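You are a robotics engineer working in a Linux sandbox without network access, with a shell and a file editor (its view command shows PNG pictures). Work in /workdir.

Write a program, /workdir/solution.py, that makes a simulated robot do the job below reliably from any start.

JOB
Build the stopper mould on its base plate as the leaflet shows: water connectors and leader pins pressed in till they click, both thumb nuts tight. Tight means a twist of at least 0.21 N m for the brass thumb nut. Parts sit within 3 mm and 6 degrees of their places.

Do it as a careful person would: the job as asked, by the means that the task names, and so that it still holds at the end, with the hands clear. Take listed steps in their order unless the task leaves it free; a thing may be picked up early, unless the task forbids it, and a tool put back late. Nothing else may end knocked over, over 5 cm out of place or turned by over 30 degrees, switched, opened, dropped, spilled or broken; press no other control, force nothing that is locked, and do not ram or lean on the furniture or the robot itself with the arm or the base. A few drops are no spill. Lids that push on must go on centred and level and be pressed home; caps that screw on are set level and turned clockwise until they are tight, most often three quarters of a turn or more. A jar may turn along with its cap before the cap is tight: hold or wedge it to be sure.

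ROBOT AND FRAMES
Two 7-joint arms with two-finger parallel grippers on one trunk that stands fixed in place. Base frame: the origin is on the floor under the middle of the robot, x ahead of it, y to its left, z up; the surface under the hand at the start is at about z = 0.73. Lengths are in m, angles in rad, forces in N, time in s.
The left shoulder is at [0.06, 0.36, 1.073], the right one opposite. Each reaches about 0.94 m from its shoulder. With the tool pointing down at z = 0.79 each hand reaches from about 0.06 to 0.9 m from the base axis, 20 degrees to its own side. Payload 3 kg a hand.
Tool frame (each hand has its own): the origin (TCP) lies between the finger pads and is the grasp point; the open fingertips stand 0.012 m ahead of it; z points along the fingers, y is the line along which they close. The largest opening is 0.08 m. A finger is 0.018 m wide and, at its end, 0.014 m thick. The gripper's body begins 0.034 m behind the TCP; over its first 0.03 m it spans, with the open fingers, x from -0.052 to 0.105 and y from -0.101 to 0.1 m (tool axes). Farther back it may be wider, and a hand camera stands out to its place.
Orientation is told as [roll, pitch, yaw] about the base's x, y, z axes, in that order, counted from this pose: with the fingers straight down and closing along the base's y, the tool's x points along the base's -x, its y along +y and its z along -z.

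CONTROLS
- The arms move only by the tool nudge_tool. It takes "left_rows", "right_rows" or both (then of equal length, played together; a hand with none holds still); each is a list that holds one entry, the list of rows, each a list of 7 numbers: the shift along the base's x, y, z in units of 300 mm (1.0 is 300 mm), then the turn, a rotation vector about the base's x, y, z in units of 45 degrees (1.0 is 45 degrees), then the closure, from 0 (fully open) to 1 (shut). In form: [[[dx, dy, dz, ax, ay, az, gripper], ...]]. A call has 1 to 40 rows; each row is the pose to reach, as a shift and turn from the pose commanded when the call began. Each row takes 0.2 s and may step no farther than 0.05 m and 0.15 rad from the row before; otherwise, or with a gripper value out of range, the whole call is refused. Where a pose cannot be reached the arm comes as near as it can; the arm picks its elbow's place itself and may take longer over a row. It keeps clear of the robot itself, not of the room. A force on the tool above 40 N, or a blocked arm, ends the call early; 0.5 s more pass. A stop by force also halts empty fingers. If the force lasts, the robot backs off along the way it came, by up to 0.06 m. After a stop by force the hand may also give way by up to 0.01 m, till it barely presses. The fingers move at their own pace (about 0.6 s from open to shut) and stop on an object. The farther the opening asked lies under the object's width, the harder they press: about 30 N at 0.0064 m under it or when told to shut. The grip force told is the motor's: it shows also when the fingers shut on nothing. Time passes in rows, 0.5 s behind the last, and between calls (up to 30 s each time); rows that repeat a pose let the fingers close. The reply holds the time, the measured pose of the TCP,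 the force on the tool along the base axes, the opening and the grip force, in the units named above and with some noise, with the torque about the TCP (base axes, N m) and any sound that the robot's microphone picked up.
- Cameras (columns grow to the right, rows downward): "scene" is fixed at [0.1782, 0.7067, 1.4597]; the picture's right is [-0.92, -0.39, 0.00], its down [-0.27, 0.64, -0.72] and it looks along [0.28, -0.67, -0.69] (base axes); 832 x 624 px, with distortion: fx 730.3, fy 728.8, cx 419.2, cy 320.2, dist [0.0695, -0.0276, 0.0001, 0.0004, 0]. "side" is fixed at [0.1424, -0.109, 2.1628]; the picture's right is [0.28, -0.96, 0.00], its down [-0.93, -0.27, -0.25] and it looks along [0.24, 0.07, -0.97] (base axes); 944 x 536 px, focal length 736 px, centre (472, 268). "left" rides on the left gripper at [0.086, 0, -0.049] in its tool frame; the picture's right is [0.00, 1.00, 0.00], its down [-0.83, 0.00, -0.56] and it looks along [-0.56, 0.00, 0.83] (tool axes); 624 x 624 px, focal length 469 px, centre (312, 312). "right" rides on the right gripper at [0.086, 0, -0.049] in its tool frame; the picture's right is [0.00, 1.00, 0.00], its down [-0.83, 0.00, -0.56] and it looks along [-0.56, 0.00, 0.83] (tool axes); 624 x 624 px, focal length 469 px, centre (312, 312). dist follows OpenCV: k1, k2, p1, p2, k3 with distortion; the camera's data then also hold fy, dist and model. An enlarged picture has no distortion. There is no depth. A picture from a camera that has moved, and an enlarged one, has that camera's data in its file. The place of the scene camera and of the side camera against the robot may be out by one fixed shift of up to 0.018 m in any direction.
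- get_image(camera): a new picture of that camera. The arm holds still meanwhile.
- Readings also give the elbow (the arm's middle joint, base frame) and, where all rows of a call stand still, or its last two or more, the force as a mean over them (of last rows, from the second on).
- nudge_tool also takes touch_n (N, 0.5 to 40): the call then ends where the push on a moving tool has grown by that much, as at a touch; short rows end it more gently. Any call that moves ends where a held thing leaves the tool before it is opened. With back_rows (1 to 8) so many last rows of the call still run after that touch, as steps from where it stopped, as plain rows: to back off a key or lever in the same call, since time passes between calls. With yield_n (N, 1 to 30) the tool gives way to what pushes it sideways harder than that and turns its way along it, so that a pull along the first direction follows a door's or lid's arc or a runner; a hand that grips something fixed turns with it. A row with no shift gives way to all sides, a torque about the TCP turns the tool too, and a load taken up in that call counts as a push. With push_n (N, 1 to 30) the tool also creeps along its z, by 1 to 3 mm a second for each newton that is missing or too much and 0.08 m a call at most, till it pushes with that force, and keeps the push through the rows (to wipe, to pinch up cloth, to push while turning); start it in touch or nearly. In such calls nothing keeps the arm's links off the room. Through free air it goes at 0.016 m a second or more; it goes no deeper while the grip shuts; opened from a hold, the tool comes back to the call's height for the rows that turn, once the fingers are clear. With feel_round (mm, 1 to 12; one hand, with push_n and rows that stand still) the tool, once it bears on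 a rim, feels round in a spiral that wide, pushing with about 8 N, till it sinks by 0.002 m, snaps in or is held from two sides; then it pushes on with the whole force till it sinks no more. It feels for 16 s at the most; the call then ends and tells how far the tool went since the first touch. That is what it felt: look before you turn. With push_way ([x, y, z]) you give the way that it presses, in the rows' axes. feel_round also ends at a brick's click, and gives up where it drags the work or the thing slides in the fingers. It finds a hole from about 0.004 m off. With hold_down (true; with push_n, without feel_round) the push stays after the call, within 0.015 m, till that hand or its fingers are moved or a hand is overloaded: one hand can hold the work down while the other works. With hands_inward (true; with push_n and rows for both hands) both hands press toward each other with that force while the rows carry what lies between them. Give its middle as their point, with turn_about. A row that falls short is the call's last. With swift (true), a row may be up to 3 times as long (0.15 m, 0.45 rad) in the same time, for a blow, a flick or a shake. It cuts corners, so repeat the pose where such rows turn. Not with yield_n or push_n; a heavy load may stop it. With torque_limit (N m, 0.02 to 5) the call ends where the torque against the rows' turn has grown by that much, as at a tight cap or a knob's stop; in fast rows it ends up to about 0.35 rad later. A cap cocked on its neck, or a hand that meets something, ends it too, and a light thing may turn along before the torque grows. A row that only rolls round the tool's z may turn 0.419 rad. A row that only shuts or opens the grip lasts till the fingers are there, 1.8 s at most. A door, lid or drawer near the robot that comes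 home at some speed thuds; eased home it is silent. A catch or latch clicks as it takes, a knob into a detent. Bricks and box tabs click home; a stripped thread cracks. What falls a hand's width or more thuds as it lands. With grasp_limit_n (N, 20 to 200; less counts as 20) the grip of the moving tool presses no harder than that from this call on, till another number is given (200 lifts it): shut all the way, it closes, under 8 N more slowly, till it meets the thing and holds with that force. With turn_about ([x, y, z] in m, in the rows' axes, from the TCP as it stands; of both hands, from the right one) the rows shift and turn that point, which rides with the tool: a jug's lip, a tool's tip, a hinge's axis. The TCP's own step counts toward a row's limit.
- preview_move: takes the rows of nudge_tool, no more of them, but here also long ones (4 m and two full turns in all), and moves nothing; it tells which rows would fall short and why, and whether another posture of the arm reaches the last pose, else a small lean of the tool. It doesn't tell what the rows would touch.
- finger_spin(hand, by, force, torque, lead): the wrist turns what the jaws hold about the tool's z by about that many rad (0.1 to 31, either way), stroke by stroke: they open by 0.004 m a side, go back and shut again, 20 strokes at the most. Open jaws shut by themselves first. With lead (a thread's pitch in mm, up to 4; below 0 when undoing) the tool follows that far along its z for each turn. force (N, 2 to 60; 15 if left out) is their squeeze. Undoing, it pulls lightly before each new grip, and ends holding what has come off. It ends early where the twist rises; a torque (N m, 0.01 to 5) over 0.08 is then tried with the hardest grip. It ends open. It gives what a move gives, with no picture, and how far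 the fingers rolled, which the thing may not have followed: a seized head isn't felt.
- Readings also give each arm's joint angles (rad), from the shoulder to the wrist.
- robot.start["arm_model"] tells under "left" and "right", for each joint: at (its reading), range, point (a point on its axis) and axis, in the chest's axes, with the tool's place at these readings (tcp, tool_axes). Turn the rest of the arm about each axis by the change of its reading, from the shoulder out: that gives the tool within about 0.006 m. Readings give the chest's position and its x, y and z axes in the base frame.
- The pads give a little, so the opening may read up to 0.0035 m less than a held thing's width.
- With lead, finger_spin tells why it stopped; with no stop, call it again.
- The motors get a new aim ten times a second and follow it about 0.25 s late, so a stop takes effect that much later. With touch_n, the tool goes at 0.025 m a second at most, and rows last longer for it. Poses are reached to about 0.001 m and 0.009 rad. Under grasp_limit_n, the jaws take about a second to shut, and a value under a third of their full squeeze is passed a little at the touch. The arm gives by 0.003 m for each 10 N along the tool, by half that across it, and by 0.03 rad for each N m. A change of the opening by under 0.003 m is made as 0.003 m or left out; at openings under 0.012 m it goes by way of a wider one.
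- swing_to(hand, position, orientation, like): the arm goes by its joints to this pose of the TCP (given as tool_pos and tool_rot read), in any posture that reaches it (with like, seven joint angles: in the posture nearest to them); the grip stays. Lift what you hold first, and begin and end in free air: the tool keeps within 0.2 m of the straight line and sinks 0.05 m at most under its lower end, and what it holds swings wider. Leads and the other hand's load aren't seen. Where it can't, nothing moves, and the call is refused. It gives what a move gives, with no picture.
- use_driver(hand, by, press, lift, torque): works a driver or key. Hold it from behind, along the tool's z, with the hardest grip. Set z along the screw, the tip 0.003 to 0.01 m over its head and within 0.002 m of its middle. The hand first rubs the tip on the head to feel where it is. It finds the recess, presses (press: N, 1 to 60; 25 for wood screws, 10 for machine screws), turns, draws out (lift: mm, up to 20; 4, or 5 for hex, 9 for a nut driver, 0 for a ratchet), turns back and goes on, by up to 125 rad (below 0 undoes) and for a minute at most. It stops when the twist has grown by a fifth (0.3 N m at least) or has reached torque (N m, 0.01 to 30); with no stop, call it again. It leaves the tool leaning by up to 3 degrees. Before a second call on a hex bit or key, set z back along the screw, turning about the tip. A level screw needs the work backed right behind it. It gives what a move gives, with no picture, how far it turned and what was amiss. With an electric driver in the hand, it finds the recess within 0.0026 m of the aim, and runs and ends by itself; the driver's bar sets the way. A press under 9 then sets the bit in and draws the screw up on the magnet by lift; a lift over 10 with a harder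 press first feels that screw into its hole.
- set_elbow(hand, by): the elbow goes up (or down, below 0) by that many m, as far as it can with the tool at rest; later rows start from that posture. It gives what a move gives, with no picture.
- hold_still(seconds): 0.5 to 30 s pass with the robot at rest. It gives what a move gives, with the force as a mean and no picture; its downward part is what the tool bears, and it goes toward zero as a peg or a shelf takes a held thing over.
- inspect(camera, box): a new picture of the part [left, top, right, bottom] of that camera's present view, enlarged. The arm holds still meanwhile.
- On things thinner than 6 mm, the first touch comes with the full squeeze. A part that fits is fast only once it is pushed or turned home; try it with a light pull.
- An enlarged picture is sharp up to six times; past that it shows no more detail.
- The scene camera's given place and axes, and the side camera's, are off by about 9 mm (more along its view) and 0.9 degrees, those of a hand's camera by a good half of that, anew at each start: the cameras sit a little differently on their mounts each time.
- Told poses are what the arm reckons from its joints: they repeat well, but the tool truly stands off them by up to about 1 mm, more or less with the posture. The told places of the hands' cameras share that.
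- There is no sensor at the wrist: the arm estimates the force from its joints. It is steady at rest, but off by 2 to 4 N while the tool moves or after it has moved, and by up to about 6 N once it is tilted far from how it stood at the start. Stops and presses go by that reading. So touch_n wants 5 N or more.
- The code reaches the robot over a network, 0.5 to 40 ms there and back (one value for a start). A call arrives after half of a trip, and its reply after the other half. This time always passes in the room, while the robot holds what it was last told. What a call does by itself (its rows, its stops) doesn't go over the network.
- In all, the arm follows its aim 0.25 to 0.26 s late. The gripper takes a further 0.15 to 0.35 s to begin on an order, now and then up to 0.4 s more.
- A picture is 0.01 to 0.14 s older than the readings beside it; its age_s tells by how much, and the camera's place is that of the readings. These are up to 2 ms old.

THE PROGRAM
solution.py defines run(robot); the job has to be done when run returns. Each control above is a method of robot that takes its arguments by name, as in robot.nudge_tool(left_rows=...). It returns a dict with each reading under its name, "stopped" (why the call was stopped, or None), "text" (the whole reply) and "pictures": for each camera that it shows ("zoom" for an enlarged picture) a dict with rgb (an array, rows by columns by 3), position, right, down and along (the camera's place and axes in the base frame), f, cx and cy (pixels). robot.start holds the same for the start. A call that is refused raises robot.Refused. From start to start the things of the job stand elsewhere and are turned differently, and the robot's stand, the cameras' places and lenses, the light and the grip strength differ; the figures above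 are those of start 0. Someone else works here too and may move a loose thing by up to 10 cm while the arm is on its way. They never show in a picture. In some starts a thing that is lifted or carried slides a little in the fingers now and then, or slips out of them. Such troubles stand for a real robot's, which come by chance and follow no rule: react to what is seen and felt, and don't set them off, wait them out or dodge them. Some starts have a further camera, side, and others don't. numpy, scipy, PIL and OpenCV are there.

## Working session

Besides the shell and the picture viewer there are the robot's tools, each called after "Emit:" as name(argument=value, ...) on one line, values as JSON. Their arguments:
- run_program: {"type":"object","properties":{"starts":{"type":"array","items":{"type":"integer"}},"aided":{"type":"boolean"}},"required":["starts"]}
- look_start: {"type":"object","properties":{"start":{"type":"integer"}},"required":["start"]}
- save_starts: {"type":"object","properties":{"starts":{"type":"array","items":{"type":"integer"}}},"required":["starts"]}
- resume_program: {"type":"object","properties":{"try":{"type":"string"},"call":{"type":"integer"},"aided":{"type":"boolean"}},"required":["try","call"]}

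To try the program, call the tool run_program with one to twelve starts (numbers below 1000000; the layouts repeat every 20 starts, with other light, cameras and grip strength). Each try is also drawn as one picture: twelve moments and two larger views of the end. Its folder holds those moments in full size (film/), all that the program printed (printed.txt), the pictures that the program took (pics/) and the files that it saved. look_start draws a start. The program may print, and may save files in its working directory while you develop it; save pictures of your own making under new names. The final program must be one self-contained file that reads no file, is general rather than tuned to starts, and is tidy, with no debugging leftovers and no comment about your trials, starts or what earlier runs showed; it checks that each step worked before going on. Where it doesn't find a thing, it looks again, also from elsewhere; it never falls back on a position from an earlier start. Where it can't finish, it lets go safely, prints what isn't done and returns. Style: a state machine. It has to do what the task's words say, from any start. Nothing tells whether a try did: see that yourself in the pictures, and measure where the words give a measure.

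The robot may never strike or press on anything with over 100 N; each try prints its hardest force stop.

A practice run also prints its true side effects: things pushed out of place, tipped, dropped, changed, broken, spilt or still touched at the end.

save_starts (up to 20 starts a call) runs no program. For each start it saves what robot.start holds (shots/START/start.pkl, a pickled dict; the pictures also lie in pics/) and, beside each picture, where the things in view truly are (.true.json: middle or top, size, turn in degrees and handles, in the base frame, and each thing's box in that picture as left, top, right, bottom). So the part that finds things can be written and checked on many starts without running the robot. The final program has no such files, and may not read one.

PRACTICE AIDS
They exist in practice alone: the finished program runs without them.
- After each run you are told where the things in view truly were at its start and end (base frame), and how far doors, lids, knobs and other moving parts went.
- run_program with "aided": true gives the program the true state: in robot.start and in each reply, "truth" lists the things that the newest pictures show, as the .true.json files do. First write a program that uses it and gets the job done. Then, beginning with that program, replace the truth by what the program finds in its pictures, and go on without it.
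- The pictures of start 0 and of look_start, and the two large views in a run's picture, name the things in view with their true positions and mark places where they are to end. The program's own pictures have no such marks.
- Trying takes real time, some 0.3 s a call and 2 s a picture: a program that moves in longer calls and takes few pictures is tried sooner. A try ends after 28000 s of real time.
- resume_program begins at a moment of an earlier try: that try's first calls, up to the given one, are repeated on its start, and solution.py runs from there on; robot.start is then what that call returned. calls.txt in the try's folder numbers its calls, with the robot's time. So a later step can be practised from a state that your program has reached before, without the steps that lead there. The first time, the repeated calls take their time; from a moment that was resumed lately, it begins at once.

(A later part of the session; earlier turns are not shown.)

```bash
cd /workdir; cat src/d_find.py
```

```text
# ---------------------------------------------------------------- finding things

FAINT, PLAUSIBLE, SURE, CLEAR = 0.2, 0.4, 0.6, 0.7
STRAY = 0.15


class Overview:
    """Several views of the bench, laid together as if seen from straight above.
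    Things are looked for only so far as they may stray from an area, if one is given."""

    STEP = 1.5 * MM

    def __init__(self, views, level, area):
        eyes = np.array([view.eye[:2] for view in views])
        self.views, self.level, self.low = views, level, eyes.min(axis=0) - [0.15, 0.22]
        self.size = tuple(np.ceil((eyes.max(axis=0) + [0.3, 0.22] - self.low) / self.STEP).astype(int))
        cells = np.dstack(np.meshgrid(*map(np.arange, self.size))) * self.STEP + self.low
        points = np.insert(cells, 2, level, axis=-1)
        self.within = ~self.cover([]) if area is None else cv2.distanceTransform(
            np.uint8(~self.cover([area])), cv2.DIST_L2, 3) < STRAY / self.STEP
        self.sheets = []
        for view in views:
            seen = view.shows(points[::4, ::4].reshape(-1, 3)).reshape(points[::4, ::4].shape[:2])
            seen = cv2.erode(cv2.resize(seen.astype(np.float32), self.size), np.ones((5, 5)))
            pixels = view.project(points)
            image, heeded = sample(cv2.GaussianBlur(view.image, (0, 0), 0.8), pixels), sample(view.heeded, pixels) * seen
            edges = bearings(structure(image, 0.6), 3 * view.faint) * heeded[..., None]
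            self.sheets.append((view, np.dstack([edges, seen]), image))

    def layer(self, height, colour):
        """Edge directions and one colour's presence at a height above the bench. Steel shows by its glints."""
        total = np.zeros((*self.size[::-1], 4), np.float32)
        for view, edges, image in self.sheets:
            ratio = 1 - height / (view.eye[2] - self.level)
            warp = np.c_[np.eye(2) * ratio, (view.eye[:2] - self.low) / self.STEP * (1 - ratio)]
            glints = cv2.dilate(np.hypot(edges[..., 0], edges[..., 1]), np.ones((2, 2)))
            paint = glints if colour == "steel" else colour_match(colour, image, view.level) * edges[..., 2]
            total += cv2.warpAffine(np.dstack([edges, paint]).astype(np.float32), warp, self.size)
        return total[..., [0, 1, 3]] / np.maximum(total[..., 2:3], 1)

    def cover(self, polygons):
        """The cells that these polygons cover."""
        mask = np.zeros(self.size[::-1], np.uint8)
        for polygon in polygons:
            cv2.fillConvexPoly(mask, np.rint((polygon - self.low) / self.STEP).astype(np.int32), 1)
        return mask > 0

    def floors(self, known):
        """The heights at which a thing may rest, each with its free cells: the bench's, then the plates' and racks'."""
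        tops = np.array([thing.top - self.level for thing in known])
        flat = np.array([isinstance(thing.kind.shape, Block) for thing in known])
        found = [(0.0, self.within & ~self.cover(thing.footprint(2 * MM) for thing in known))]
        for height in np.unique(np.round(tops[flat], 3)):
            under, over = (itertools.compress(known, chosen)
                           for chosen in (flat & (np.abs(tops - height) < MM), tops > height + 3 * MM))
            found.append((height, self.cover(thing.footprint(8 * MM) for thing in under)
                          & ~self.cover(thing.footprint() for thing in over)))
        return [(height, free) for height, free in found if free.any()]

    def guesses(self, kind, attitude, floor, free):
        """The poses at which a resting thing's outline and colour suit the free cells, as (merit, pose)."""
        shape = kind.shape
        rest = shift(z=floor) @ shape.attitudes()[attitude]
        above = carry(inverse(rest), Z * 5.0)
        edges = shape.edges(above)
        points, tangents = carry(rest, edges[:, :3]), edges[:, 3:] @ rest[:3, :3].T
        if isinstance(shape, Turned) and attitude != "lying":
            radii = np.hypot(points[:, 0], points[:, 1])
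            plain = np.abs(points[:, 2] - points[radii > 0.9 * radii.max(), 2].max()) < 3 * MM
        else:
            plain = points[:, 2] > carry(rest, Z * shape.half)[2] - MM
        points, tangents = points[plain], tangents[plain]
        weights = rarity(tangents)[:, None] * (1 - tangents[:, 2:] ** 2)
        colour, low, high = kind.paint[0]
        skin = carry(rest, shape.skin(above, low * MM, high * MM))
        around = np.insert(trace(Thing(kind, rest).footprint(5 * MM), 2 * MM), 2, 0, axis=1)
        radius = np.linalg.norm(around, axis=1).max()
        reach = int(radius / self.STEP) + 3
        left, top, width, height = cv2.boundingRect(free.astype(np.uint8))
        layer = cv2.copyMakeBorder(self.layer(np.median(points[:, 2]), colour), *[reach] * 4, cv2.BORDER_CONSTANT)
        layer = layer[top:top + height + 2 * reach, left:left + width + 2 * reach]
        if isinstance(shape, Block):
            yaws = np.linspace(0, np.pi, int(np.pi * radius / (4 * MM)), endpoint=False)
        else:
            layer[..., 2] -= long_patches(layer[..., 2], int(1.3 * reach))
            yaws = np.linspace(0, 2 * np.pi, int(radius / MM), endpoint=False) if attitude == "lying" else [0.0]
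        best, best_yaw = np.full((height, width), -1.0), np.zeros((height, width))
        for yaw in yaws:
            template = np.zeros((2 * reach + 1, 2 * reach + 1, 3), np.float32)
            doubled = 2 * (np.arctan2(tangents[:, 1], tangents[:, 0]) + yaw)
            directions = np.c_[np.cos(doubled), np.sin(doubled), 0 * doubled] * weights
            for marks, values in ((points, directions), (skin, 0.5 * Z), (around, -0.6 * Z)):
                cells = np.rint(carry(spin(Z, yaw), marks) / self.STEP).astype(int) + reach
                np.add.at(template, (cells[:, 1], cells[:, 0]), values / max(len(marks), 1))
            merit = cv2.matchTemplate(layer, cv2.GaussianBlur(template, (0, 0), 0.7), cv2.TM_CCORR)
            best_yaw[merit > best] = yaw
            best = np.maximum(best, merit)
        best[~free[top:top + height, left:left + width]] = -1
        peaks = np.argwhere((best == cv2.dilate(best, np.ones((9, 9)))) & (best > 0.12))
        return [(best[row, column], shift(*self.low + self.STEP * np.array([left + column, top + row]), self.level)
                 @ spin(Z, best_yaw[row, column]) @ rest) for row, column in sorted(peaks, key=lambda at: -best[*at])[:16]]

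    def leads(self, kind, known, upset):
        """Where a thing of this kind may be. An upset one may rest any way up, and on other things."""
        ways = itertools.product(kind.shape.attitudes() if upset else [kind.rests], self.floors(known)[:None if upset else 1])
        guesses = [guess for attitude, (floor, free) in ways for guess in self.guesses(kind, attitude, floor, free)]
        solids = [(thing.kind.shape, thing.frame) for thing in known]
        found = []
        for merit, frame in sorted(guesses, key=lambda guess: -guess[0])[:40]:
            lead = Thing(kind, frame)
            lead = settle(lead, self.views, others=solids_near(solids, lead.middle) if upset else ())
            found.append(Thing(kind, lead.frame, (lead.score + merit) / 2) if upset else lead)
            if not upset and len({tuple(each.middle.round(2)) for each in found if each.score > CLEAR}) > kind.count + 1:
                break
        return [lead for lead in found if lead.score > FAINT]


def solids_near(solids, point):
    """Those of some (shape, pose) that may hide a point from a camera above it."""
    return [(shape, frame) for shape, frame in solids
            if np.linalg.norm(carry(frame, Z * shape.half) - point) < np.linalg.norm(shape.half) + 0.08]


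def long_patches(image, reach):
    """The part of an image's brightness that belongs to patches at least twice this long."""
    opened = []
    for angle in np.arange(8) * np.pi / 8:
        end = np.rint(reach * np.array([np.cos(angle), np.sin(angle)])).astype(int)
        kernel = cv2.line(np.zeros((2 * reach + 1,) * 2, np.uint8), reach - end, reach + end, 1)
        opened.append(cv2.morphologyEx(image, cv2.MORPH_OPEN, kernel))
    return np.max(opened, axis=0)


def nearest_views(views, point):
    return sorted((view for view in views if view.shows(point[None])[0]),
                  key=lambda view: np.linalg.norm(view.eye - point))[:4]


def graded(kind, frame, views, others=()):
    """A thing, scored by how well its edges and its colours show. Each view may be a little off,
    and a glare may hide the colours in some."""
    shares, counts, paints = [], [], []
    for view in views:
        own = fit(kind.shape, frame, [view], freedoms([(X, 0.5 * MM), (Y, 0.5 * MM)]), 1.5 * MM, others)
        share, count = support(kind.shape, own, [view], 0.6 * MM, others, even=True)
        shares, counts = shares + [share], counts + [count]
        paints.append(paint_match(kind, own, view, others) if count else 0)
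    if not any(counts):
        return Thing(kind, frame)
    paint = (np.average(paints, weights=counts) + max(paints)) / 2
    return Thing(kind, frame, np.average(shares, weights=counts) * np.clip(0.2 + 2 * paint, 0, 1))


def by_score(thing):
    return thing.score


def settle(thing, views, reach=5 * MM, others=()):
    """Shifts and turns a resting thing to suit the views, and scores it. One that lies is tried both ways round."""
    shape, views = thing.kind.shape, nearest_views(views, thing.middle)
    ways = freedoms([(X, reach), (Y, reach)], [(Z, 0.15 if thing.has_heading else 0)])
    starts = [thing] + [thing.turned(rotation(Z * np.pi))] * int(thing.lies and not shape.reversible)
    return max((graded(thing.kind, fit(shape, start.frame, views, ways, reach, others, thing.middle), views, others)
                for start in starts), key=by_score)


def settle_around(thing, views, others):
    """The same for a thing that may have moved or rolled a little."""
    found = settle(thing, views, 4 * MM, others)
    for angle in np.arange(6) * np.pi / 3:
        if found.score < CLEAR:
            start = Thing(thing.kind, shift(6 * MM * np.cos(angle), 6 * MM * np.sin(angle)) @ thing.frame)
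            found = max(found, settle(start, views, 4 * MM, others), key=lambda option: option.score + 0.03 * (option is found))
    return found


def leaning_poses(thing, views, others):
    """Poses at which a thing may lean on something, from ever finer samples round the most promising ones."""
    shape = thing.kind.shape
    tilt = min(15 * MM / shape.half.max(), 0.3)
    spread = np.array([9 * MM] * 3 + [tilt, tilt, tilt * isinstance(shape, Block)])
    samples = np.random.default_rng(0).normal(size=(4000, 6))
    samples[0] = 0
    frames = thing.frame[None]
    for fineness in (1, 0.4, 0.16):
        twists, motions = samples * spread * fineness, np.tile(np.eye(4), (len(samples), 1, 1))
        motions[:, :3, :3] = Rotation.from_rotvec(twists[:, 3:]).as_matrix()
        motions[:, :3, 3] = twists[:, :3] + Z * shape.half - motions[:, :3, :3] @ (Z * shape.half)
        frames = frames[np.arange(len(samples)) % len(frames)] @ motions
        frames = frames[np.argsort(-promise(shape, frames, views, (0.3 + 1.5 * fineness) * MM, others))[:20]]
    return frames[::4]


def locate(leads, views, others):
    """The thing that close views show at some leads, which may also lean on something."""
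    resting = max((settle_around(lead, views, others) for lead in leads), key=by_score)
    if resting.score > CLEAR or len(views) < 2:
        return resting
    kind, shape = resting.kind, resting.kind.shape
    ways = freedoms([(axis, 2 * MM) for axis in (X, Y, Z)], [(axis, 3 * MM / shape.half.max()) for axis in (X, Y, Z)])
    starts = [lead.turned(rotation(Z * half)) for lead in leads for half in (0, np.pi)[:1 + lead.lies]]
    frames = [fit(shape, frame, views, ways, 3 * MM, others, Thing(kind, frame).middle)
              for start in starts for frame in leaning_poses(start, views, others)]
    leaning = graded(kind, max(frames, key=lambda frame: support(shape, frame, views, 0.6 * MM, others, even=True)[0]), views, others)
    return leaning if leaning.score > resting.score + 0.1 else resting


def find_in_fingers(shape, frame, tool, views, others):
    """The pose of a held part, which may have slid or swung between the pads, or None."""
    x, y, z = tool[:3, :3].T
    ways = freedoms([(x, 1.5 * MM), (y, MM), (z, 1.5 * MM)], [(x, 0.01), (y, 0.02), (z, 0.01)])

    def merit(option, tolerance=0.4 * MM):
        distance, angle = gap(option, frame)
        return support(shape, option, views, tolerance, others)[0] - 6 * distance - 0.15 * angle

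    slides = itertools.product(np.arange(-9, 10, 3) * MM, np.arange(-6, 13, 3) * MM, np.arange(-32, 33, 4) * DEG)
    starts = [tool @ shift(dx, 0, dz) @ spin(Y, swing) @ inverse(tool) @ frame for dx, dz, swing in slides]
    starts = [frame, *sorted(starts, key=lambda option: -merit(option, 1.2 * MM))[:16]]
    near, *far = (fit(shape, start, views, ways, 3 * MM, others, tool[:3, 3]) for start in starts)
    far = max(far, key=merit)
    dev_view("held", views[0], [(shape, near)], f"near {merit(near):.2f} far {merit(far):.2f} {np.array(gap(far, frame)) / (MM, DEG)} shift {(near[:3, 3] - frame[:3, 3]) @ tool[:3, :3] * 1e3} turn {gap(near, frame)[1] / DEG:.1f}", others)  # DEV
    if merit(far) > max(merit(near) + 0.1, 0.75 * PLAUSIBLE):
        return far
    return near if merit(near) > FAINT else None


def relief(view, partner, level, solids):
    """Points on whatever else stands about, from two pictures taken a little apart."""
    def detail(source):
        grey = cv2.pyrDown(source.image.mean(axis=2))
        return grey - cv2.GaussianBlur(grey, (0, 0), 3)

    def lens(source):
        return np.array([[source.focal, 0, source.centre[0]], [0, source.focal, source.centre[1]], [0, 0, 2]]) / 2

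    def window(image):
        return cv2.blur(image, (7, 7))

    first, second = detail(view), detail(partner)
    between = inverse(partner.camera) @ view.camera
    step = 2 / (view.focal * np.linalg.norm(between[:3, 3]))
    nearness = np.arange(0.7, 7.5, step)
    energy = window(first * first)
    likeness = []
    for value in nearness:
        warp = lens(partner) @ (between[:3, :3] + value * np.outer(between[:3, 3], Z)) @ np.linalg.inv(lens(view))
        warped = cv2.warpPerspective(second, warp, first.shape[::-1], flags=cv2.WARP_INVERSE_MAP | cv2.INTER_LINEAR)
        likeness.append(2 * window(first * warped) / (energy + window(warped * warped) + 2))
    likeness = np.array(likeness)
    best = likeness[1:-1].argmax(axis=0) + 1
    before, at, after = np.take_along_axis(likeness, best + np.array([-1, 0, 1])[:, None, None], 0)
    rival = np.where(np.abs(np.arange(len(nearness))[:, None, None] - best) > 2, likeness, -1).max(axis=0)
    fine = np.clip(0.5 * (before - after) / np.minimum(before - 2 * at + after, -1e-6), -0.5, 0.5)
    pixels = 2 * np.dstack(np.meshgrid(*map(np.arange, first.shape[::-1])))
    rays = np.insert((pixels - view.centre) / view.focal, 2, 1, axis=-1)
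    points = carry(view.camera, rays / (nearness[best] + fine * step)[..., None])
    smooth = np.abs(best - cv2.medianBlur(best.astype(np.uint8), 9)) <= 1
    sure = ((at > 0.75) & (at > rival + 0.12) & smooth & (points[..., 2] > level + 14 * MM)).astype(np.uint8)
    for shape, frame in (*view.screens, *solids):
        cv2.fillConvexPoly(sure, np.rint(view.outline(shape, frame, 12 * MM) / 2).astype(np.int32), 0)
    _, patches, facts, _ = cv2.connectedComponentsWithStats(cv2.morphologyEx(sure, cv2.MORPH_OPEN, np.ones((3, 3))))
    return points[(patches > 0) & (facts[patches, cv2.CC_STAT_AREA] > 300)]
```

```bash
cd /workdir; cat src/g_build.py
```

```text
# ---------------------------------------------------------------- the job

LOOKOUTS = ((0.36, 0.08), (0.36, -0.15), (0.36, 0.3), (0.55, 0.08), (0.55, -0.15), (0.25, 0.08))
CALIBRATION_VIEWS = (((-0.03, 0.06), 0, (25, 15)), ((0.03, -0.06), 0, (-10, 5, 20)), ((0, 0.02), 70, (10, 0)),
                     ((0, -0.03), -90, (-5, 5)), ((0, 0.03), -90, (30, 20)), ((0.02, 0), -165, (15, 5)))
SURVEY_STATIONS = ((0.06, 0.12, 10), (0.06, 0.38, 10), (-0.14, 0.38, 20), (-0.14, 0.12, 20))
LOOK_GAP = 0.07
HOVER_GAP = 0.014
ASIDE_AIMS = np.array([(0, 0), (1.3, 0), (-1.3, 0), (0, 1.3), (0, -1.3), (2.6, 0), (-2.6, 0)])
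FREE_RUN_ENDS = {"lay": 0.0, "press": 7.5 * MM, "screw": 11.5 * MM}
PRESS_STEP = 2.5 * MM
PRESS_FORCE = 30
SEATED = 2.8 * MM
NUT_GRIP = 6.5 * MM
PITCH = 1.5 * MM
TWIST = 0.3
ATTEMPTS = 10


class Builder:
    """The state machine. Each state is a method that returns the next one."""

    def __init__(self, robot):
        self.robot = robot
        self.hands = [Hand(robot, side) for side in ("left", "right")]
        self.site = self.planner = None
        self.thing = self.taking = self.placing = None
        self.carrier = self.held = self.rest = None
        self.moving_aside = self.over_place = self.tight = False
        self.last_seen = self.left_to_go = None
        self.attempts = self.choices = self.misses = self.surveys = 0
        self.further_looks, self.candidates = [self.survey], []

    def run(self, state):
        while state is not None:
            try:
                checkpoint(self, state)  # DEV
                state = state()
            except (Trouble, self.robot.Refused) as trouble:
                print(f"{state.__name__}: {trouble}")
                state = self.recover

    @property
    def step(self):
        return STEPS[len(self.site.built)]

    # ------------------------------------------------------------ getting about

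    def other(self, hand):
        return self.hands[hand is self.hands[0]]

    def park(self, hand):
        if gap(hand.aim, hand.home)[0] > 0.01:
            if self.site is not None:
                self.rise(hand, self.site.cruise(hand.aim, hand.home))
            hand.swing(hand.home)

    def rise(self, hand, height):
        if hand.aim[2, 3] < height - 0.01:
            hand.move(raised(hand.aim, height))

    def travel(self, hand, goal, posture=None, hang=0.0):
        """Goes up, across and comes to rest above a goal."""
        self.park(self.other(hand))
        height = self.site.cruise(hand.aim, goal, hang)
        self.rise(hand, height)
        hand.swing(raised(goal, height), posture)

    def glance(self, hand, tools, *zoom):
        """A picture from the first of some poses that the arm reaches with ease, or None."""
        if hand.opening < WIDEST:
            hand.grip(WIDEST)
        for tool in tools:
            posture = hand.arm.solve(tool)
            if posture is not None and hand.arm.strain(posture) < 2.5:
                try:
                    hand.swing(tool, posture)
                    return hand.look(*zoom)
                except Trouble as trouble:
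                    print(trouble)
        return None

    def close_views(self, thing):
        """Enlarged pictures of a thing from two sides, taken from above whatever stands near."""
        hand = self.hand_at(thing.middle)
        views = []
        for yaws in ((50, 25, 0), (-50, -25, 110, -110)):
            tools = [looking_at(thing.middle, distance, yaw * DEG, lean * DEG)
                     for yaw in yaws for lean in (15, 0) for distance in (0.3, 0.35, 0.4, 0.45)]
            views.append(self.glance(hand, (tool for tool in tools if tool[2, 3] > self.site.cruise(hand.aim, tool) - 0.01),
                                     thing.middle, thing.kind.shape.half.max() + 0.025))
        return [view for view in views if view]

    def hand_at(self, point):
        """The hand on a point's side, raised and with the other one out of its way."""
        hand = self.hands[int(point[1] < min(self.site.base[1, 3], 0.1))]
        self.park(self.other(hand))
        self.rise(hand, self.site.level + CRUISE)
        return hand

    def glance_down(self, hand, x, y, height, lean=20):
        return self.glance(hand, [camera_at(np.array([x, y, height]), 0, (lean + more) * DEG)
                                  for more in (0, -10, 10, -20)])

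    # ------------------------------------------------------------ states: finding things

    def locate_base(self):
        """Finds the base plate and, from it, how each camera sits on its hand."""
        base = None
        for x, y in LOOKOUTS:
            hand = self.hands[y < 0]
            self.park(self.other(hand))
            view = self.glance_down(hand, x, y, 1.2 - 0.03 * self.attempts)
            base = view and find_ports(view, 0.746)
            if base is not None:
                break
        else:
            raise Trouble("the base plate is not to be seen")
        middle = carry(base, Y * Assembly.SLAB[1][1, 3])
        views = {}
        for hand in self.hands:
            self.park(self.other(hand))
            found = [self.glance(hand, [looking_at(middle + [x, y * hand.sign, 0], 0.31 + 0.02 * self.attempts,
                                                   yaw * hand.sign * DEG, lean * DEG) for lean in leans])
                     for (x, y), yaw, leans in CALIBRATION_VIEWS]
            views[hand] = [view for view in found if view]
        result = calibrate(views, base)
        if result is None:
            raise Trouble("too few pictures show the base plate clearly")
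        self.site = Site(result[0])
        self.last_seen = self.site.slab.middle
        self.planner = Planner(self.site, self.hands)
        for hand, mount in result[1].items():
            hand.mount = mount
        return self.survey

    def survey(self):
        """Looks over the whole bench, and maps the parts and whatever else stands there."""
        site = self.site
        x, y = site.base[:2, 3] + 0.06 * min(self.surveys, 1) * np.array([np.cos(self.surveys), np.sin(2 * self.surveys)])
        pairs = []
        for hand in sorted(self.hands, key=lambda each: gap(each.aim, each.home)[0] < 0.01):
            self.park(self.other(hand))
            self.rise(hand, site.level + CRUISE)
            for dx, dy, lean in SURVEY_STATIONS:
                pair = [self.glance_down(hand, x + dx + step, y + (dy + step) * hand.sign, site.level + 0.36, lean)
                        for step in (0, 0.04)]
                pairs.append([view for view in pair if view])
                if self.surveys == 0 and pair[1]:
                    site.stations.append(Station(hand, hand.aim, pair[1]))
        site.update(sum(pairs, []), upset=self.surveys > 0)
        if self.surveys == 0:
            for pair in pairs:
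                if len(pair) == 2:
                    site.add_clutter(relief(*pair, site.level, site.solids()))
        self.surveys += 1
        return self.examine

    def revisit(self, stations):
        """Takes pictures of the first survey again, to see what has changed."""
        seen = []
        for station in sorted(stations, key=lambda each: (gap(each.hand.aim, each.hand.home)[0] < 0.01, each.hand.side)):
            self.park(self.other(station.hand))
            self.rise(station.hand, self.site.level + CRUISE)
            view = self.glance(station.hand, [station.tool])
            seen += [(view, station.view)] if view else []
        if seen:
            views, earlier = zip(*seen)
            self.site.update(views, True, earlier)
        return self.examine

    def search(self):
        """Looks again around the place where something was moved or went amiss."""
        self.further_looks, self.candidates = [self.search_wide, self.survey], []
        spot = np.r_[self.last_seen[:2], self.site.level]
        return self.revisit(sorted(self.site.stations, key=lambda each: np.linalg.norm(
            each.view.project(spot) - each.view.centre + [0, 60]))[:3])

    def search_wide(self):
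        return self.revisit(self.site.stations)

    def examine(self):
        """Follows up the leads with close pictures, till all parts are found or only poor leads are left."""
        site, poor = self.site, []
        while leads := site.next_leads():
            if poor.count(leads[0].kind) < 3 + self.attempts / 2:
                others = solids_near(site.solids(), leads[0].middle)
                views = [view.apart_from(others) for view in self.close_views(leads[0])]
                thing = locate(leads, views, others)
                dev_view("exam", views[0], [(thing.kind.shape, thing.frame)], f"{thing.kind.name} lead {leads[0].score:.2f} score {thing.score:.2f} at {thing.middle * 1e3} rise {thing.frame[2, 2]:.2f} moved {(thing.middle - leads[0].middle) * 1e3}") if views else None  # DEV
                if thing.score > CLEAR:
                    site.admit(thing)
                else:
                    poor.append(thing.kind)
                    self.candidates.append(thing)
                    site.blanks += leads[:1] * int(thing.score < PLAUSIBLE)
        needed = SURE if self.further_looks else max(SURE - 0.04 * (self.attempts + 1), PLAUSIBLE)
        for thing in sorted(self.candidates, key=by_score, reverse=True):
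            if thing.score > needed:
                site.admit(thing)
        if site.area is None:
            site.area = cv2.convexHull(np.vstack([thing.footprint() for thing in site.known]))[:, 0]
        dev_survey(self, None)  # DEV
        return self.further_looks.pop(0) if site.missing and self.further_looks else self.choose

    # ------------------------------------------------------------ states: getting hold of a part

    def choose(self):
        """Chooses the part for the next step and how to handle it."""
        self.choices += 1
        if len(self.site.built) == len(STEPS) or self.choices > 2 * ATTEMPTS:
            return self.finish
        things = [thing for thing in self.site.things if thing.kind is self.step.kind]
        if not things:
            raise Trouble(f"no {self.step.kind.name} is to be seen")
        (stances, _), self.thing = min(((self.planner.plan(thing), thing) for thing in things),
                                       key=lambda option: option[0][1])
        early = self.planner.foresight() if self.attempts < ATTEMPTS / 2 else None
        self.moving_aside = early is not None or stances is None
        if self.moving_aside:
            self.thing, stances = early or self.planner.clearing(things) or (self.thing, None)
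        self.last_seen = self.thing.middle
        if stances is None:
            return self.shove
        self.taking, self.placing = stances
        return self.take

    def shove(self):
        """Pushes a part that the fingers cannot get round along the bench."""
        thing = self.thing
        stance, way = self.planner.shoving(thing) or (None, None)
        if stance is None:
            self.site.doubt(thing)
            raise Trouble(f"there is no way to take the {thing.kind.name}")
        hand, above = stance.hand, shift(z=LOOK_GAP) @ stance.tool
        with self.site.risking(hand, stance.tool):
            self.travel(hand, above, stance.posture)
            hand.opening = 0.0
            hand.move(above)
            self.site.doubt(thing)
            hand.move(stance.tool, stride=5 * MM, touch_n=8)
            hand.move(shift(*way) @ stance.tool, stride=5 * MM, touch_n=15)
        hand.move(shift(*LOOK_GAP * Z - SHOVE_GAP * unit(way)) @ hand.aim, stride=0.01)
        self.last_seen = thing.middle + way
        return self.search

    def sight(self, hand):
        """Looks at the chosen part from close by, and returns how its pose is to be corrected."""
        thing = self.thing
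        view = hand.look(thing.middle, thing.kind.shape.half.max() + 0.015) if thing.lies else hand.look()
        others = solids_near(self.site.solids(thing), thing.middle)
        seen = settle_around(thing, [view], others)
        dev_view("take", view, [(thing.kind.shape, seen.frame)], f"score {seen.score:.2f} edges {support(thing.kind.shape, seen.frame, [view], 0.6 * MM, others, True)[0]:.2f} moved {(seen.middle - thing.middle) * 1e3} turn {gap(seen.frame, thing.frame)[1] / DEG:.1f}")  # DEV
        needed = PLAUSIBLE if gap(seen.frame, thing.frame)[0] < 2.5 * MM else SURE
        if support(thing.kind.shape, seen.frame, [view], 0.6 * MM, others, even=True)[0] < needed:
            self.site.doubt(thing)
            raise Trouble(f"the {thing.kind.name} is not where it was")
        return seen.frame @ inverse(thing.frame)

    def take(self):
        """Looks at the part from close by, grips it and lifts it."""
        thing, stance = self.thing, self.taking
        hand = stance.hand
        above = shift(z=LOOK_GAP) @ stance.tool
        with self.site.risking(hand, stance.tool):
            self.travel(hand, above, stance.posture)
            hand.opening = stance.hold.opening + 0.02 * (stance.hold.opening < WIDEST - 0.02)
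            hand.move(above)
        change = self.sight(hand)
        thing.frame, tool = change @ thing.frame, change @ stance.tool
        if np.greater(gap(tool, stance.tool), (5 * MM, 8 * DEG)).any():
            return self.choose
        hand.opening = stance.hold.opening
        with self.site.risking(hand, tool):
            hand.move(shift(z=LOOK_GAP - 0.01) @ tool)
            self.site.doubt(thing)
            hand.move(tool, stride=5 * MM, touch_n=8)
            hand.grip(0)
            if hand.width < 2 * MM and thing.score < SURE:
                self.site.phantoms.append(thing)
            self.check_grip(hand, stance.hold)
            self.held, self.rest = inverse(hand.tool) @ change @ stance.frame, change @ stance.frame
            hand.move(shift(z=0.03) @ hand.aim, stride=5 * MM, touch_n=20)
        self.carrier = hand
        self.check_grip(hand, stance.hold)
        return self.set_aside if self.moving_aside else self.carry_over if thing.stands else self.hand_over

    def check_grip(self, hand, hold):
        """A part taken askew, to be moved aside, may straighten between the pads."""
        least = 4 * MM if self.moving_aside and self.thing.lies else hold.width - 4.5 * MM
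        if not least < hand.width < hold.width + 2 * MM:
            raise Trouble(f"the {hand.side} hand does not hold the {self.thing.kind.name} as it should")

    @property
    def hang(self):
        """How far the held part may reach below the tool."""
        return np.linalg.norm(carry(self.held, self.thing.kind.shape.corners(0)) * [0.3, 0.3, 1], axis=1).max()

    def find_held(self, views, others=()):
        """Finds how the part sits in the fingers, and returns its pose."""
        tool, shape = self.carrier.tool, self.thing.kind.shape
        found = find_in_fingers(shape, tool @ self.held, tool, views, others)
        if found is None:
            raise Trouble(f"the {self.thing.kind.name} is not to be made out between the fingers")
        self.held = inverse(tool) @ found
        return found

    def release(self, hold):
        """Lets go and draws the fingers up."""
        hand, self.carrier = self.carrier, None
        self.site.leads.clear()
        hand.grip(hand.width + 2 * hold.slack + MM)
        hand.move(shift(z=LOOK_GAP) @ hand.aim, stride=0.01)

    def set_aside(self):
        """Sets the part down on a free spot."""
        hand, thing = self.carrier, Thing(self.thing.kind, self.rest)
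        stance = self.placing if self.moving_aside else self.planner.resting(
            thing, Hold(inverse(self.held), hand.width), hand)
        if stance is None:
            raise Trouble(f"there is no room to set the {thing.kind.name} down")
        self.travel(hand, stance.tool, stance.posture, self.hang)
        self.last_seen, self.over_place = stance.frame[:3, 3], False
        hand.move(shift(z=0.04) @ stance.tool)
        hand.glide(stance.tool, stride=2 * MM, touch_n=6)
        self.check_grip(hand, stance.hold)
        self.release(stance.hold)
        self.site.things.append(Thing(thing.kind, stance.frame, SURE))
        return self.search

    def hand_over(self):
        """Passes a part that did not stand upright to the other hand, which takes it by its top."""
        giver, taker, hold = self.carrier, self.placing.hand, self.placing.hold
        turn = meeting_turn(self.thing.kind, self.taking.hold, hold)
        meeting = self.planner.meeting(giver, inverse(self.held), taker, turn @ hold.tool)
        self.travel(giver, meeting @ inverse(self.held), hang=self.hang)
        self.check_grip(giver, self.taking.hold)
        taker.opening = hold.opening + 4 * MM
        taker.swing(meeting @ turn @ hold.tool @ shift(z=-0.15))
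        taker.move(taker.aim @ shift(z=0.1))
        frame = self.find_held([taker.look(), giver.look()]) @ turn
        taker.move(frame @ hold.tool @ shift(z=-0.035))
        taker.move(frame @ hold.tool, stride=4 * MM, touch_n=8)
        taker.grip(0)
        self.check_grip(taker, hold)
        self.carrier, self.held, self.rest = taker, inverse(taker.tool) @ frame, pose()
        giver.grip(self.taking.hold.opening + 4 * MM)
        giver.move(giver.aim @ shift(z=-0.12))
        self.check_grip(taker, hold)
        return self.carry_over

    # ------------------------------------------------------------ states: putting a part in

    def hover(self, tool):
        """The pose above a placing one at which the part is a little over what guides it."""
        mouth = self.site.base[2, 3] + self.step.mouth * MM
        return shift(z=mouth + HOVER_GAP - (tool @ self.held)[2, 3]) @ tool

    def carry_over(self):
        """Brings the part over its place."""
        hand, stance = self.carrier, self.placing
        hover = self.hover(stance.tool)
        self.travel(hand, hover, stance.posture, self.hang + 0.03)
        self.over_place = True
        if not hand.glide(hover, stride=5 * MM, touch_n=8):
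            hand.back_off(Z * 0.02)
        self.check_grip(hand, stance.hold)
        return self.insert

    def insert(self):
        """Lines the part up by sight and lowers it. After a miss it aims a little to one side."""
        site, step, hand, stance = self.site, self.step, self.carrier, self.placing
        view = hand.look()
        tall = [(shape, frame) for shape, frame in site.mould() if shape.height > 0.06]
        found = self.find_held([view], tall)
        if np.greater(gap(inverse(self.held), stance.hold.tool), (4 * MM, 4 * DEG)).any():
            stance = self.planner.placings(step, Hold(inverse(self.held), stance.hold.width), site.cloud()).get(hand)
            self.placing = stance or self.placing
            return self.carry_over if stance else self.set_aside
        base = site.base if isinstance(step.kind.shape, Block) else site.base_in(view, step, found)
        aside = spin(Z, heading(hand.aim))[:3, :2] @ ASIDE_AIMS[self.misses % len(ASIDE_AIMS)] * MM
        goal = shift(*aside) @ base @ inverse(site.base) @ stance.frame @ inverse(self.held)
        hand.move(self.hover(goal))
        hand.glide(shift(z=FREE_RUN_ENDS[step.finish] - MM) @ goal, stride=3 * MM, touch_n=10)
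        self.check_grip(hand, stance.hold)
        self.left_to_go = hand.tool[2, 3] - goal[2, 3]
        print(f"    short {self.left_to_go * 1e3:.1f}")  # DEV
        if self.left_to_go < FREE_RUN_ENDS[step.finish] + 2 * MM:
            return self.press if step.finish == "press" else self.let_go
        self.misses += 1
        hand.move(self.hover(hand.aim), stride=5 * MM)
        if self.misses % len(ASIDE_AIMS) == 0:
            raise Trouble(f"the {step.kind.name} does not go in")
        return self.insert

    def press(self):
        """Presses the part in till it clicks. The arm's give makes the force; its sideways give is made up for."""
        hand = self.carrier
        start, idle, clicked = hand.tool[:3, 3], hand.force[2], False
        inward = unit((hand.arm.points[0] - start) * [1, 1, 0])
        for _ in range(10):
            stray = (hand.tool[:3, 3] - start) * [1, 1, 0]
            hand.glide(shift(*PRESS_STEP * (0.15 * inward - Z) - stray) @ hand.aim, stride=MM, pause=2)
            clicked = clicked or bool(hand.reply.get("heard"))
            print(f"    press {(hand.tool[:3, 3] - start) * 1e3} F={hand.force}")  # DEV
            if hand.reply["stopped"] or hand.force[2] - idle > (10 if clicked else PRESS_FORCE):
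                break
        hand.ease()
        return self.let_go

    def let_go(self):
        self.release(self.placing.hold)
        return self.check

    def screw(self):
        """Runs the nut down its rod and tightens it, with the fingertips just above the leader pins."""
        hand, shape = self.placing.hand, self.step.kind.shape
        top = carry(self.site.base @ self.step.place, Z * shape.height)
        tool = tool_down(top + Z * (FINGERTIP - NUT_GRIP), heading(self.placing.tool @ DOWNWARD))
        if np.linalg.norm(hand.aim[:2, 3] - top[:2]) > 0.01:
            self.travel(hand, tool, self.placing.posture)
        hand.opening = 2 * shape.half[0] + 3 * FINGER_ROOM
        hand.move(shift(z=0.04) @ tool)
        for _ in range(12):
            hand.move(shift(z=self.left_to_go) @ tool, stride=5 * MM, touch_n=8)
            angle = np.clip(2 * np.pi * self.left_to_go / PITCH + 2, 5, 16)
            self.left_to_go = max(self.left_to_go - PITCH * hand.twirl(angle, TWIST, PITCH) / (2 * np.pi), 0)
            self.tight = "twist" in (hand.reply["stopped"] or "")
            if self.tight:
                break
        else:
            raise Trouble("the thumb nut does not come tight")
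        hand.move(shift(z=LOOK_GAP) @ hand.aim)
        return self.check

    def tap(self):
        """Presses down the high end of a plate that is cocked on its guides."""
        stance, hand = self.placing, self.placing.hand
        above = shift(z=self.left_to_go + 0.03) @ stance.tool
        self.travel(hand, above, stance.posture)
        hand.opening = 0.0
        hand.move(above)
        hand.glide(shift(z=-8 * MM) @ stance.tool, stride=4 * MM, touch_n=20)
        self.site.setbacks.append((hand, stance.tool))
        hand.back_off(Z * LOOK_GAP)
        return self.check

    def check(self):
        """Sees whether the part sits at its place, if need be from another side too."""
        site, step, hand = self.site, self.step, self.placing.hand
        loose_nut = step.finish == "screw" and not self.tight
        highest = SEATED + loose_nut * FREE_RUN_ENDS["screw"]
        self.over_place = self.tight = False
        found, height = site.seating(step, hand.look())
        for yaw in (40, -40):
            if found.score < SURE or height > highest:
                self.rise(hand, site.level + CRUISE)
                target = carry(site.base @ step.place, Z * step.kind.shape.half)
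                view = self.glance(hand, [looking_at(target, 0.26, yaw * DEG, lean * DEG) for lean in (-10, 5)])
                if view is not None:
                    found, height = max((found, height), site.seating(step, view), key=lambda option: option[0].score)
        self.last_seen = found.middle
        if found.score < PLAUSIBLE:
            raise Trouble(f"the {step.kind.name} is not at its place")
        if step.finish == "screw" and height < SEATED + FREE_RUN_ENDS["screw"] and (loose_nut or height > SEATED):
            self.left_to_go, self.over_place = max(height, 0), True
            self.attempts += not loose_nut
            return self.screw if self.attempts <= ATTEMPTS else self.finish
        cocked = isinstance(step.kind.shape, Block) and SEATED < height < (step.mouth - step.z - 6) * MM
        if cocked and self.attempts < ATTEMPTS / 2 and (stance := self.planner.tapping(found, step)):
            self.placing, self.left_to_go, self.over_place = stance, height, True
            self.attempts += 1
            return self.tap
        if height > SEATED:
            site.things.append(Thing(step.kind, pose(site.base[:3, :3], found.frame[:3, 3]), found.score))
            raise Trouble(f"the {step.kind.name} sits {height / MM:.0f} mm too high")
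        site.built.append(step)
        site.setbacks.clear()
        self.attempts = self.choices = self.misses = 0
        return self.choose

    # ------------------------------------------------------------ states: trouble and the end

    def recover(self):
        """Frees the hands after a trouble, and goes on from what they then hold."""
        self.attempts += 1
        if self.attempts > ATTEMPTS:
            return self.finish
        if self.site is None:
            return self.locate_base
        if self.carrier is not None:
            self.carrier.grip(0)
            if self.carrier.width < 2 * MM:
                self.last_seen, self.carrier = self.carrier.tool[:3, 3], None
        for hand in self.hands:
            if hand is not self.carrier:
                hand.withdraw()
        if self.carrier is None:
            return self.check if self.over_place else self.search
        if self.moving_aside or self.attempts % 2 == 0:
            return self.set_aside
        return self.carry_over if self.carrier is self.placing.hand else self.hand_over

    def finish(self):
        """Puts down what is still held, takes the hands away and tells how far the job got."""
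        if self.carrier is not None:
            with contextlib.suppress(Trouble, self.robot.Refused):
                self.set_aside()
        for hand in sorted(self.hands, key=lambda each: each.tool[2, 3]):
            with contextlib.suppress(Trouble, self.robot.Refused):
                if hand is self.carrier:
                    hand.withdraw()
                self.park(hand)
        undone = STEPS[len(self.site.built) if self.site else 0:]
        print("Not done: " + ", ".join(step.kind.name for step in undone) if undone else "The mould is built.")
        return None


def run(robot):
    builder = Builder(robot)
    builder.run(builder.locate_base)
```

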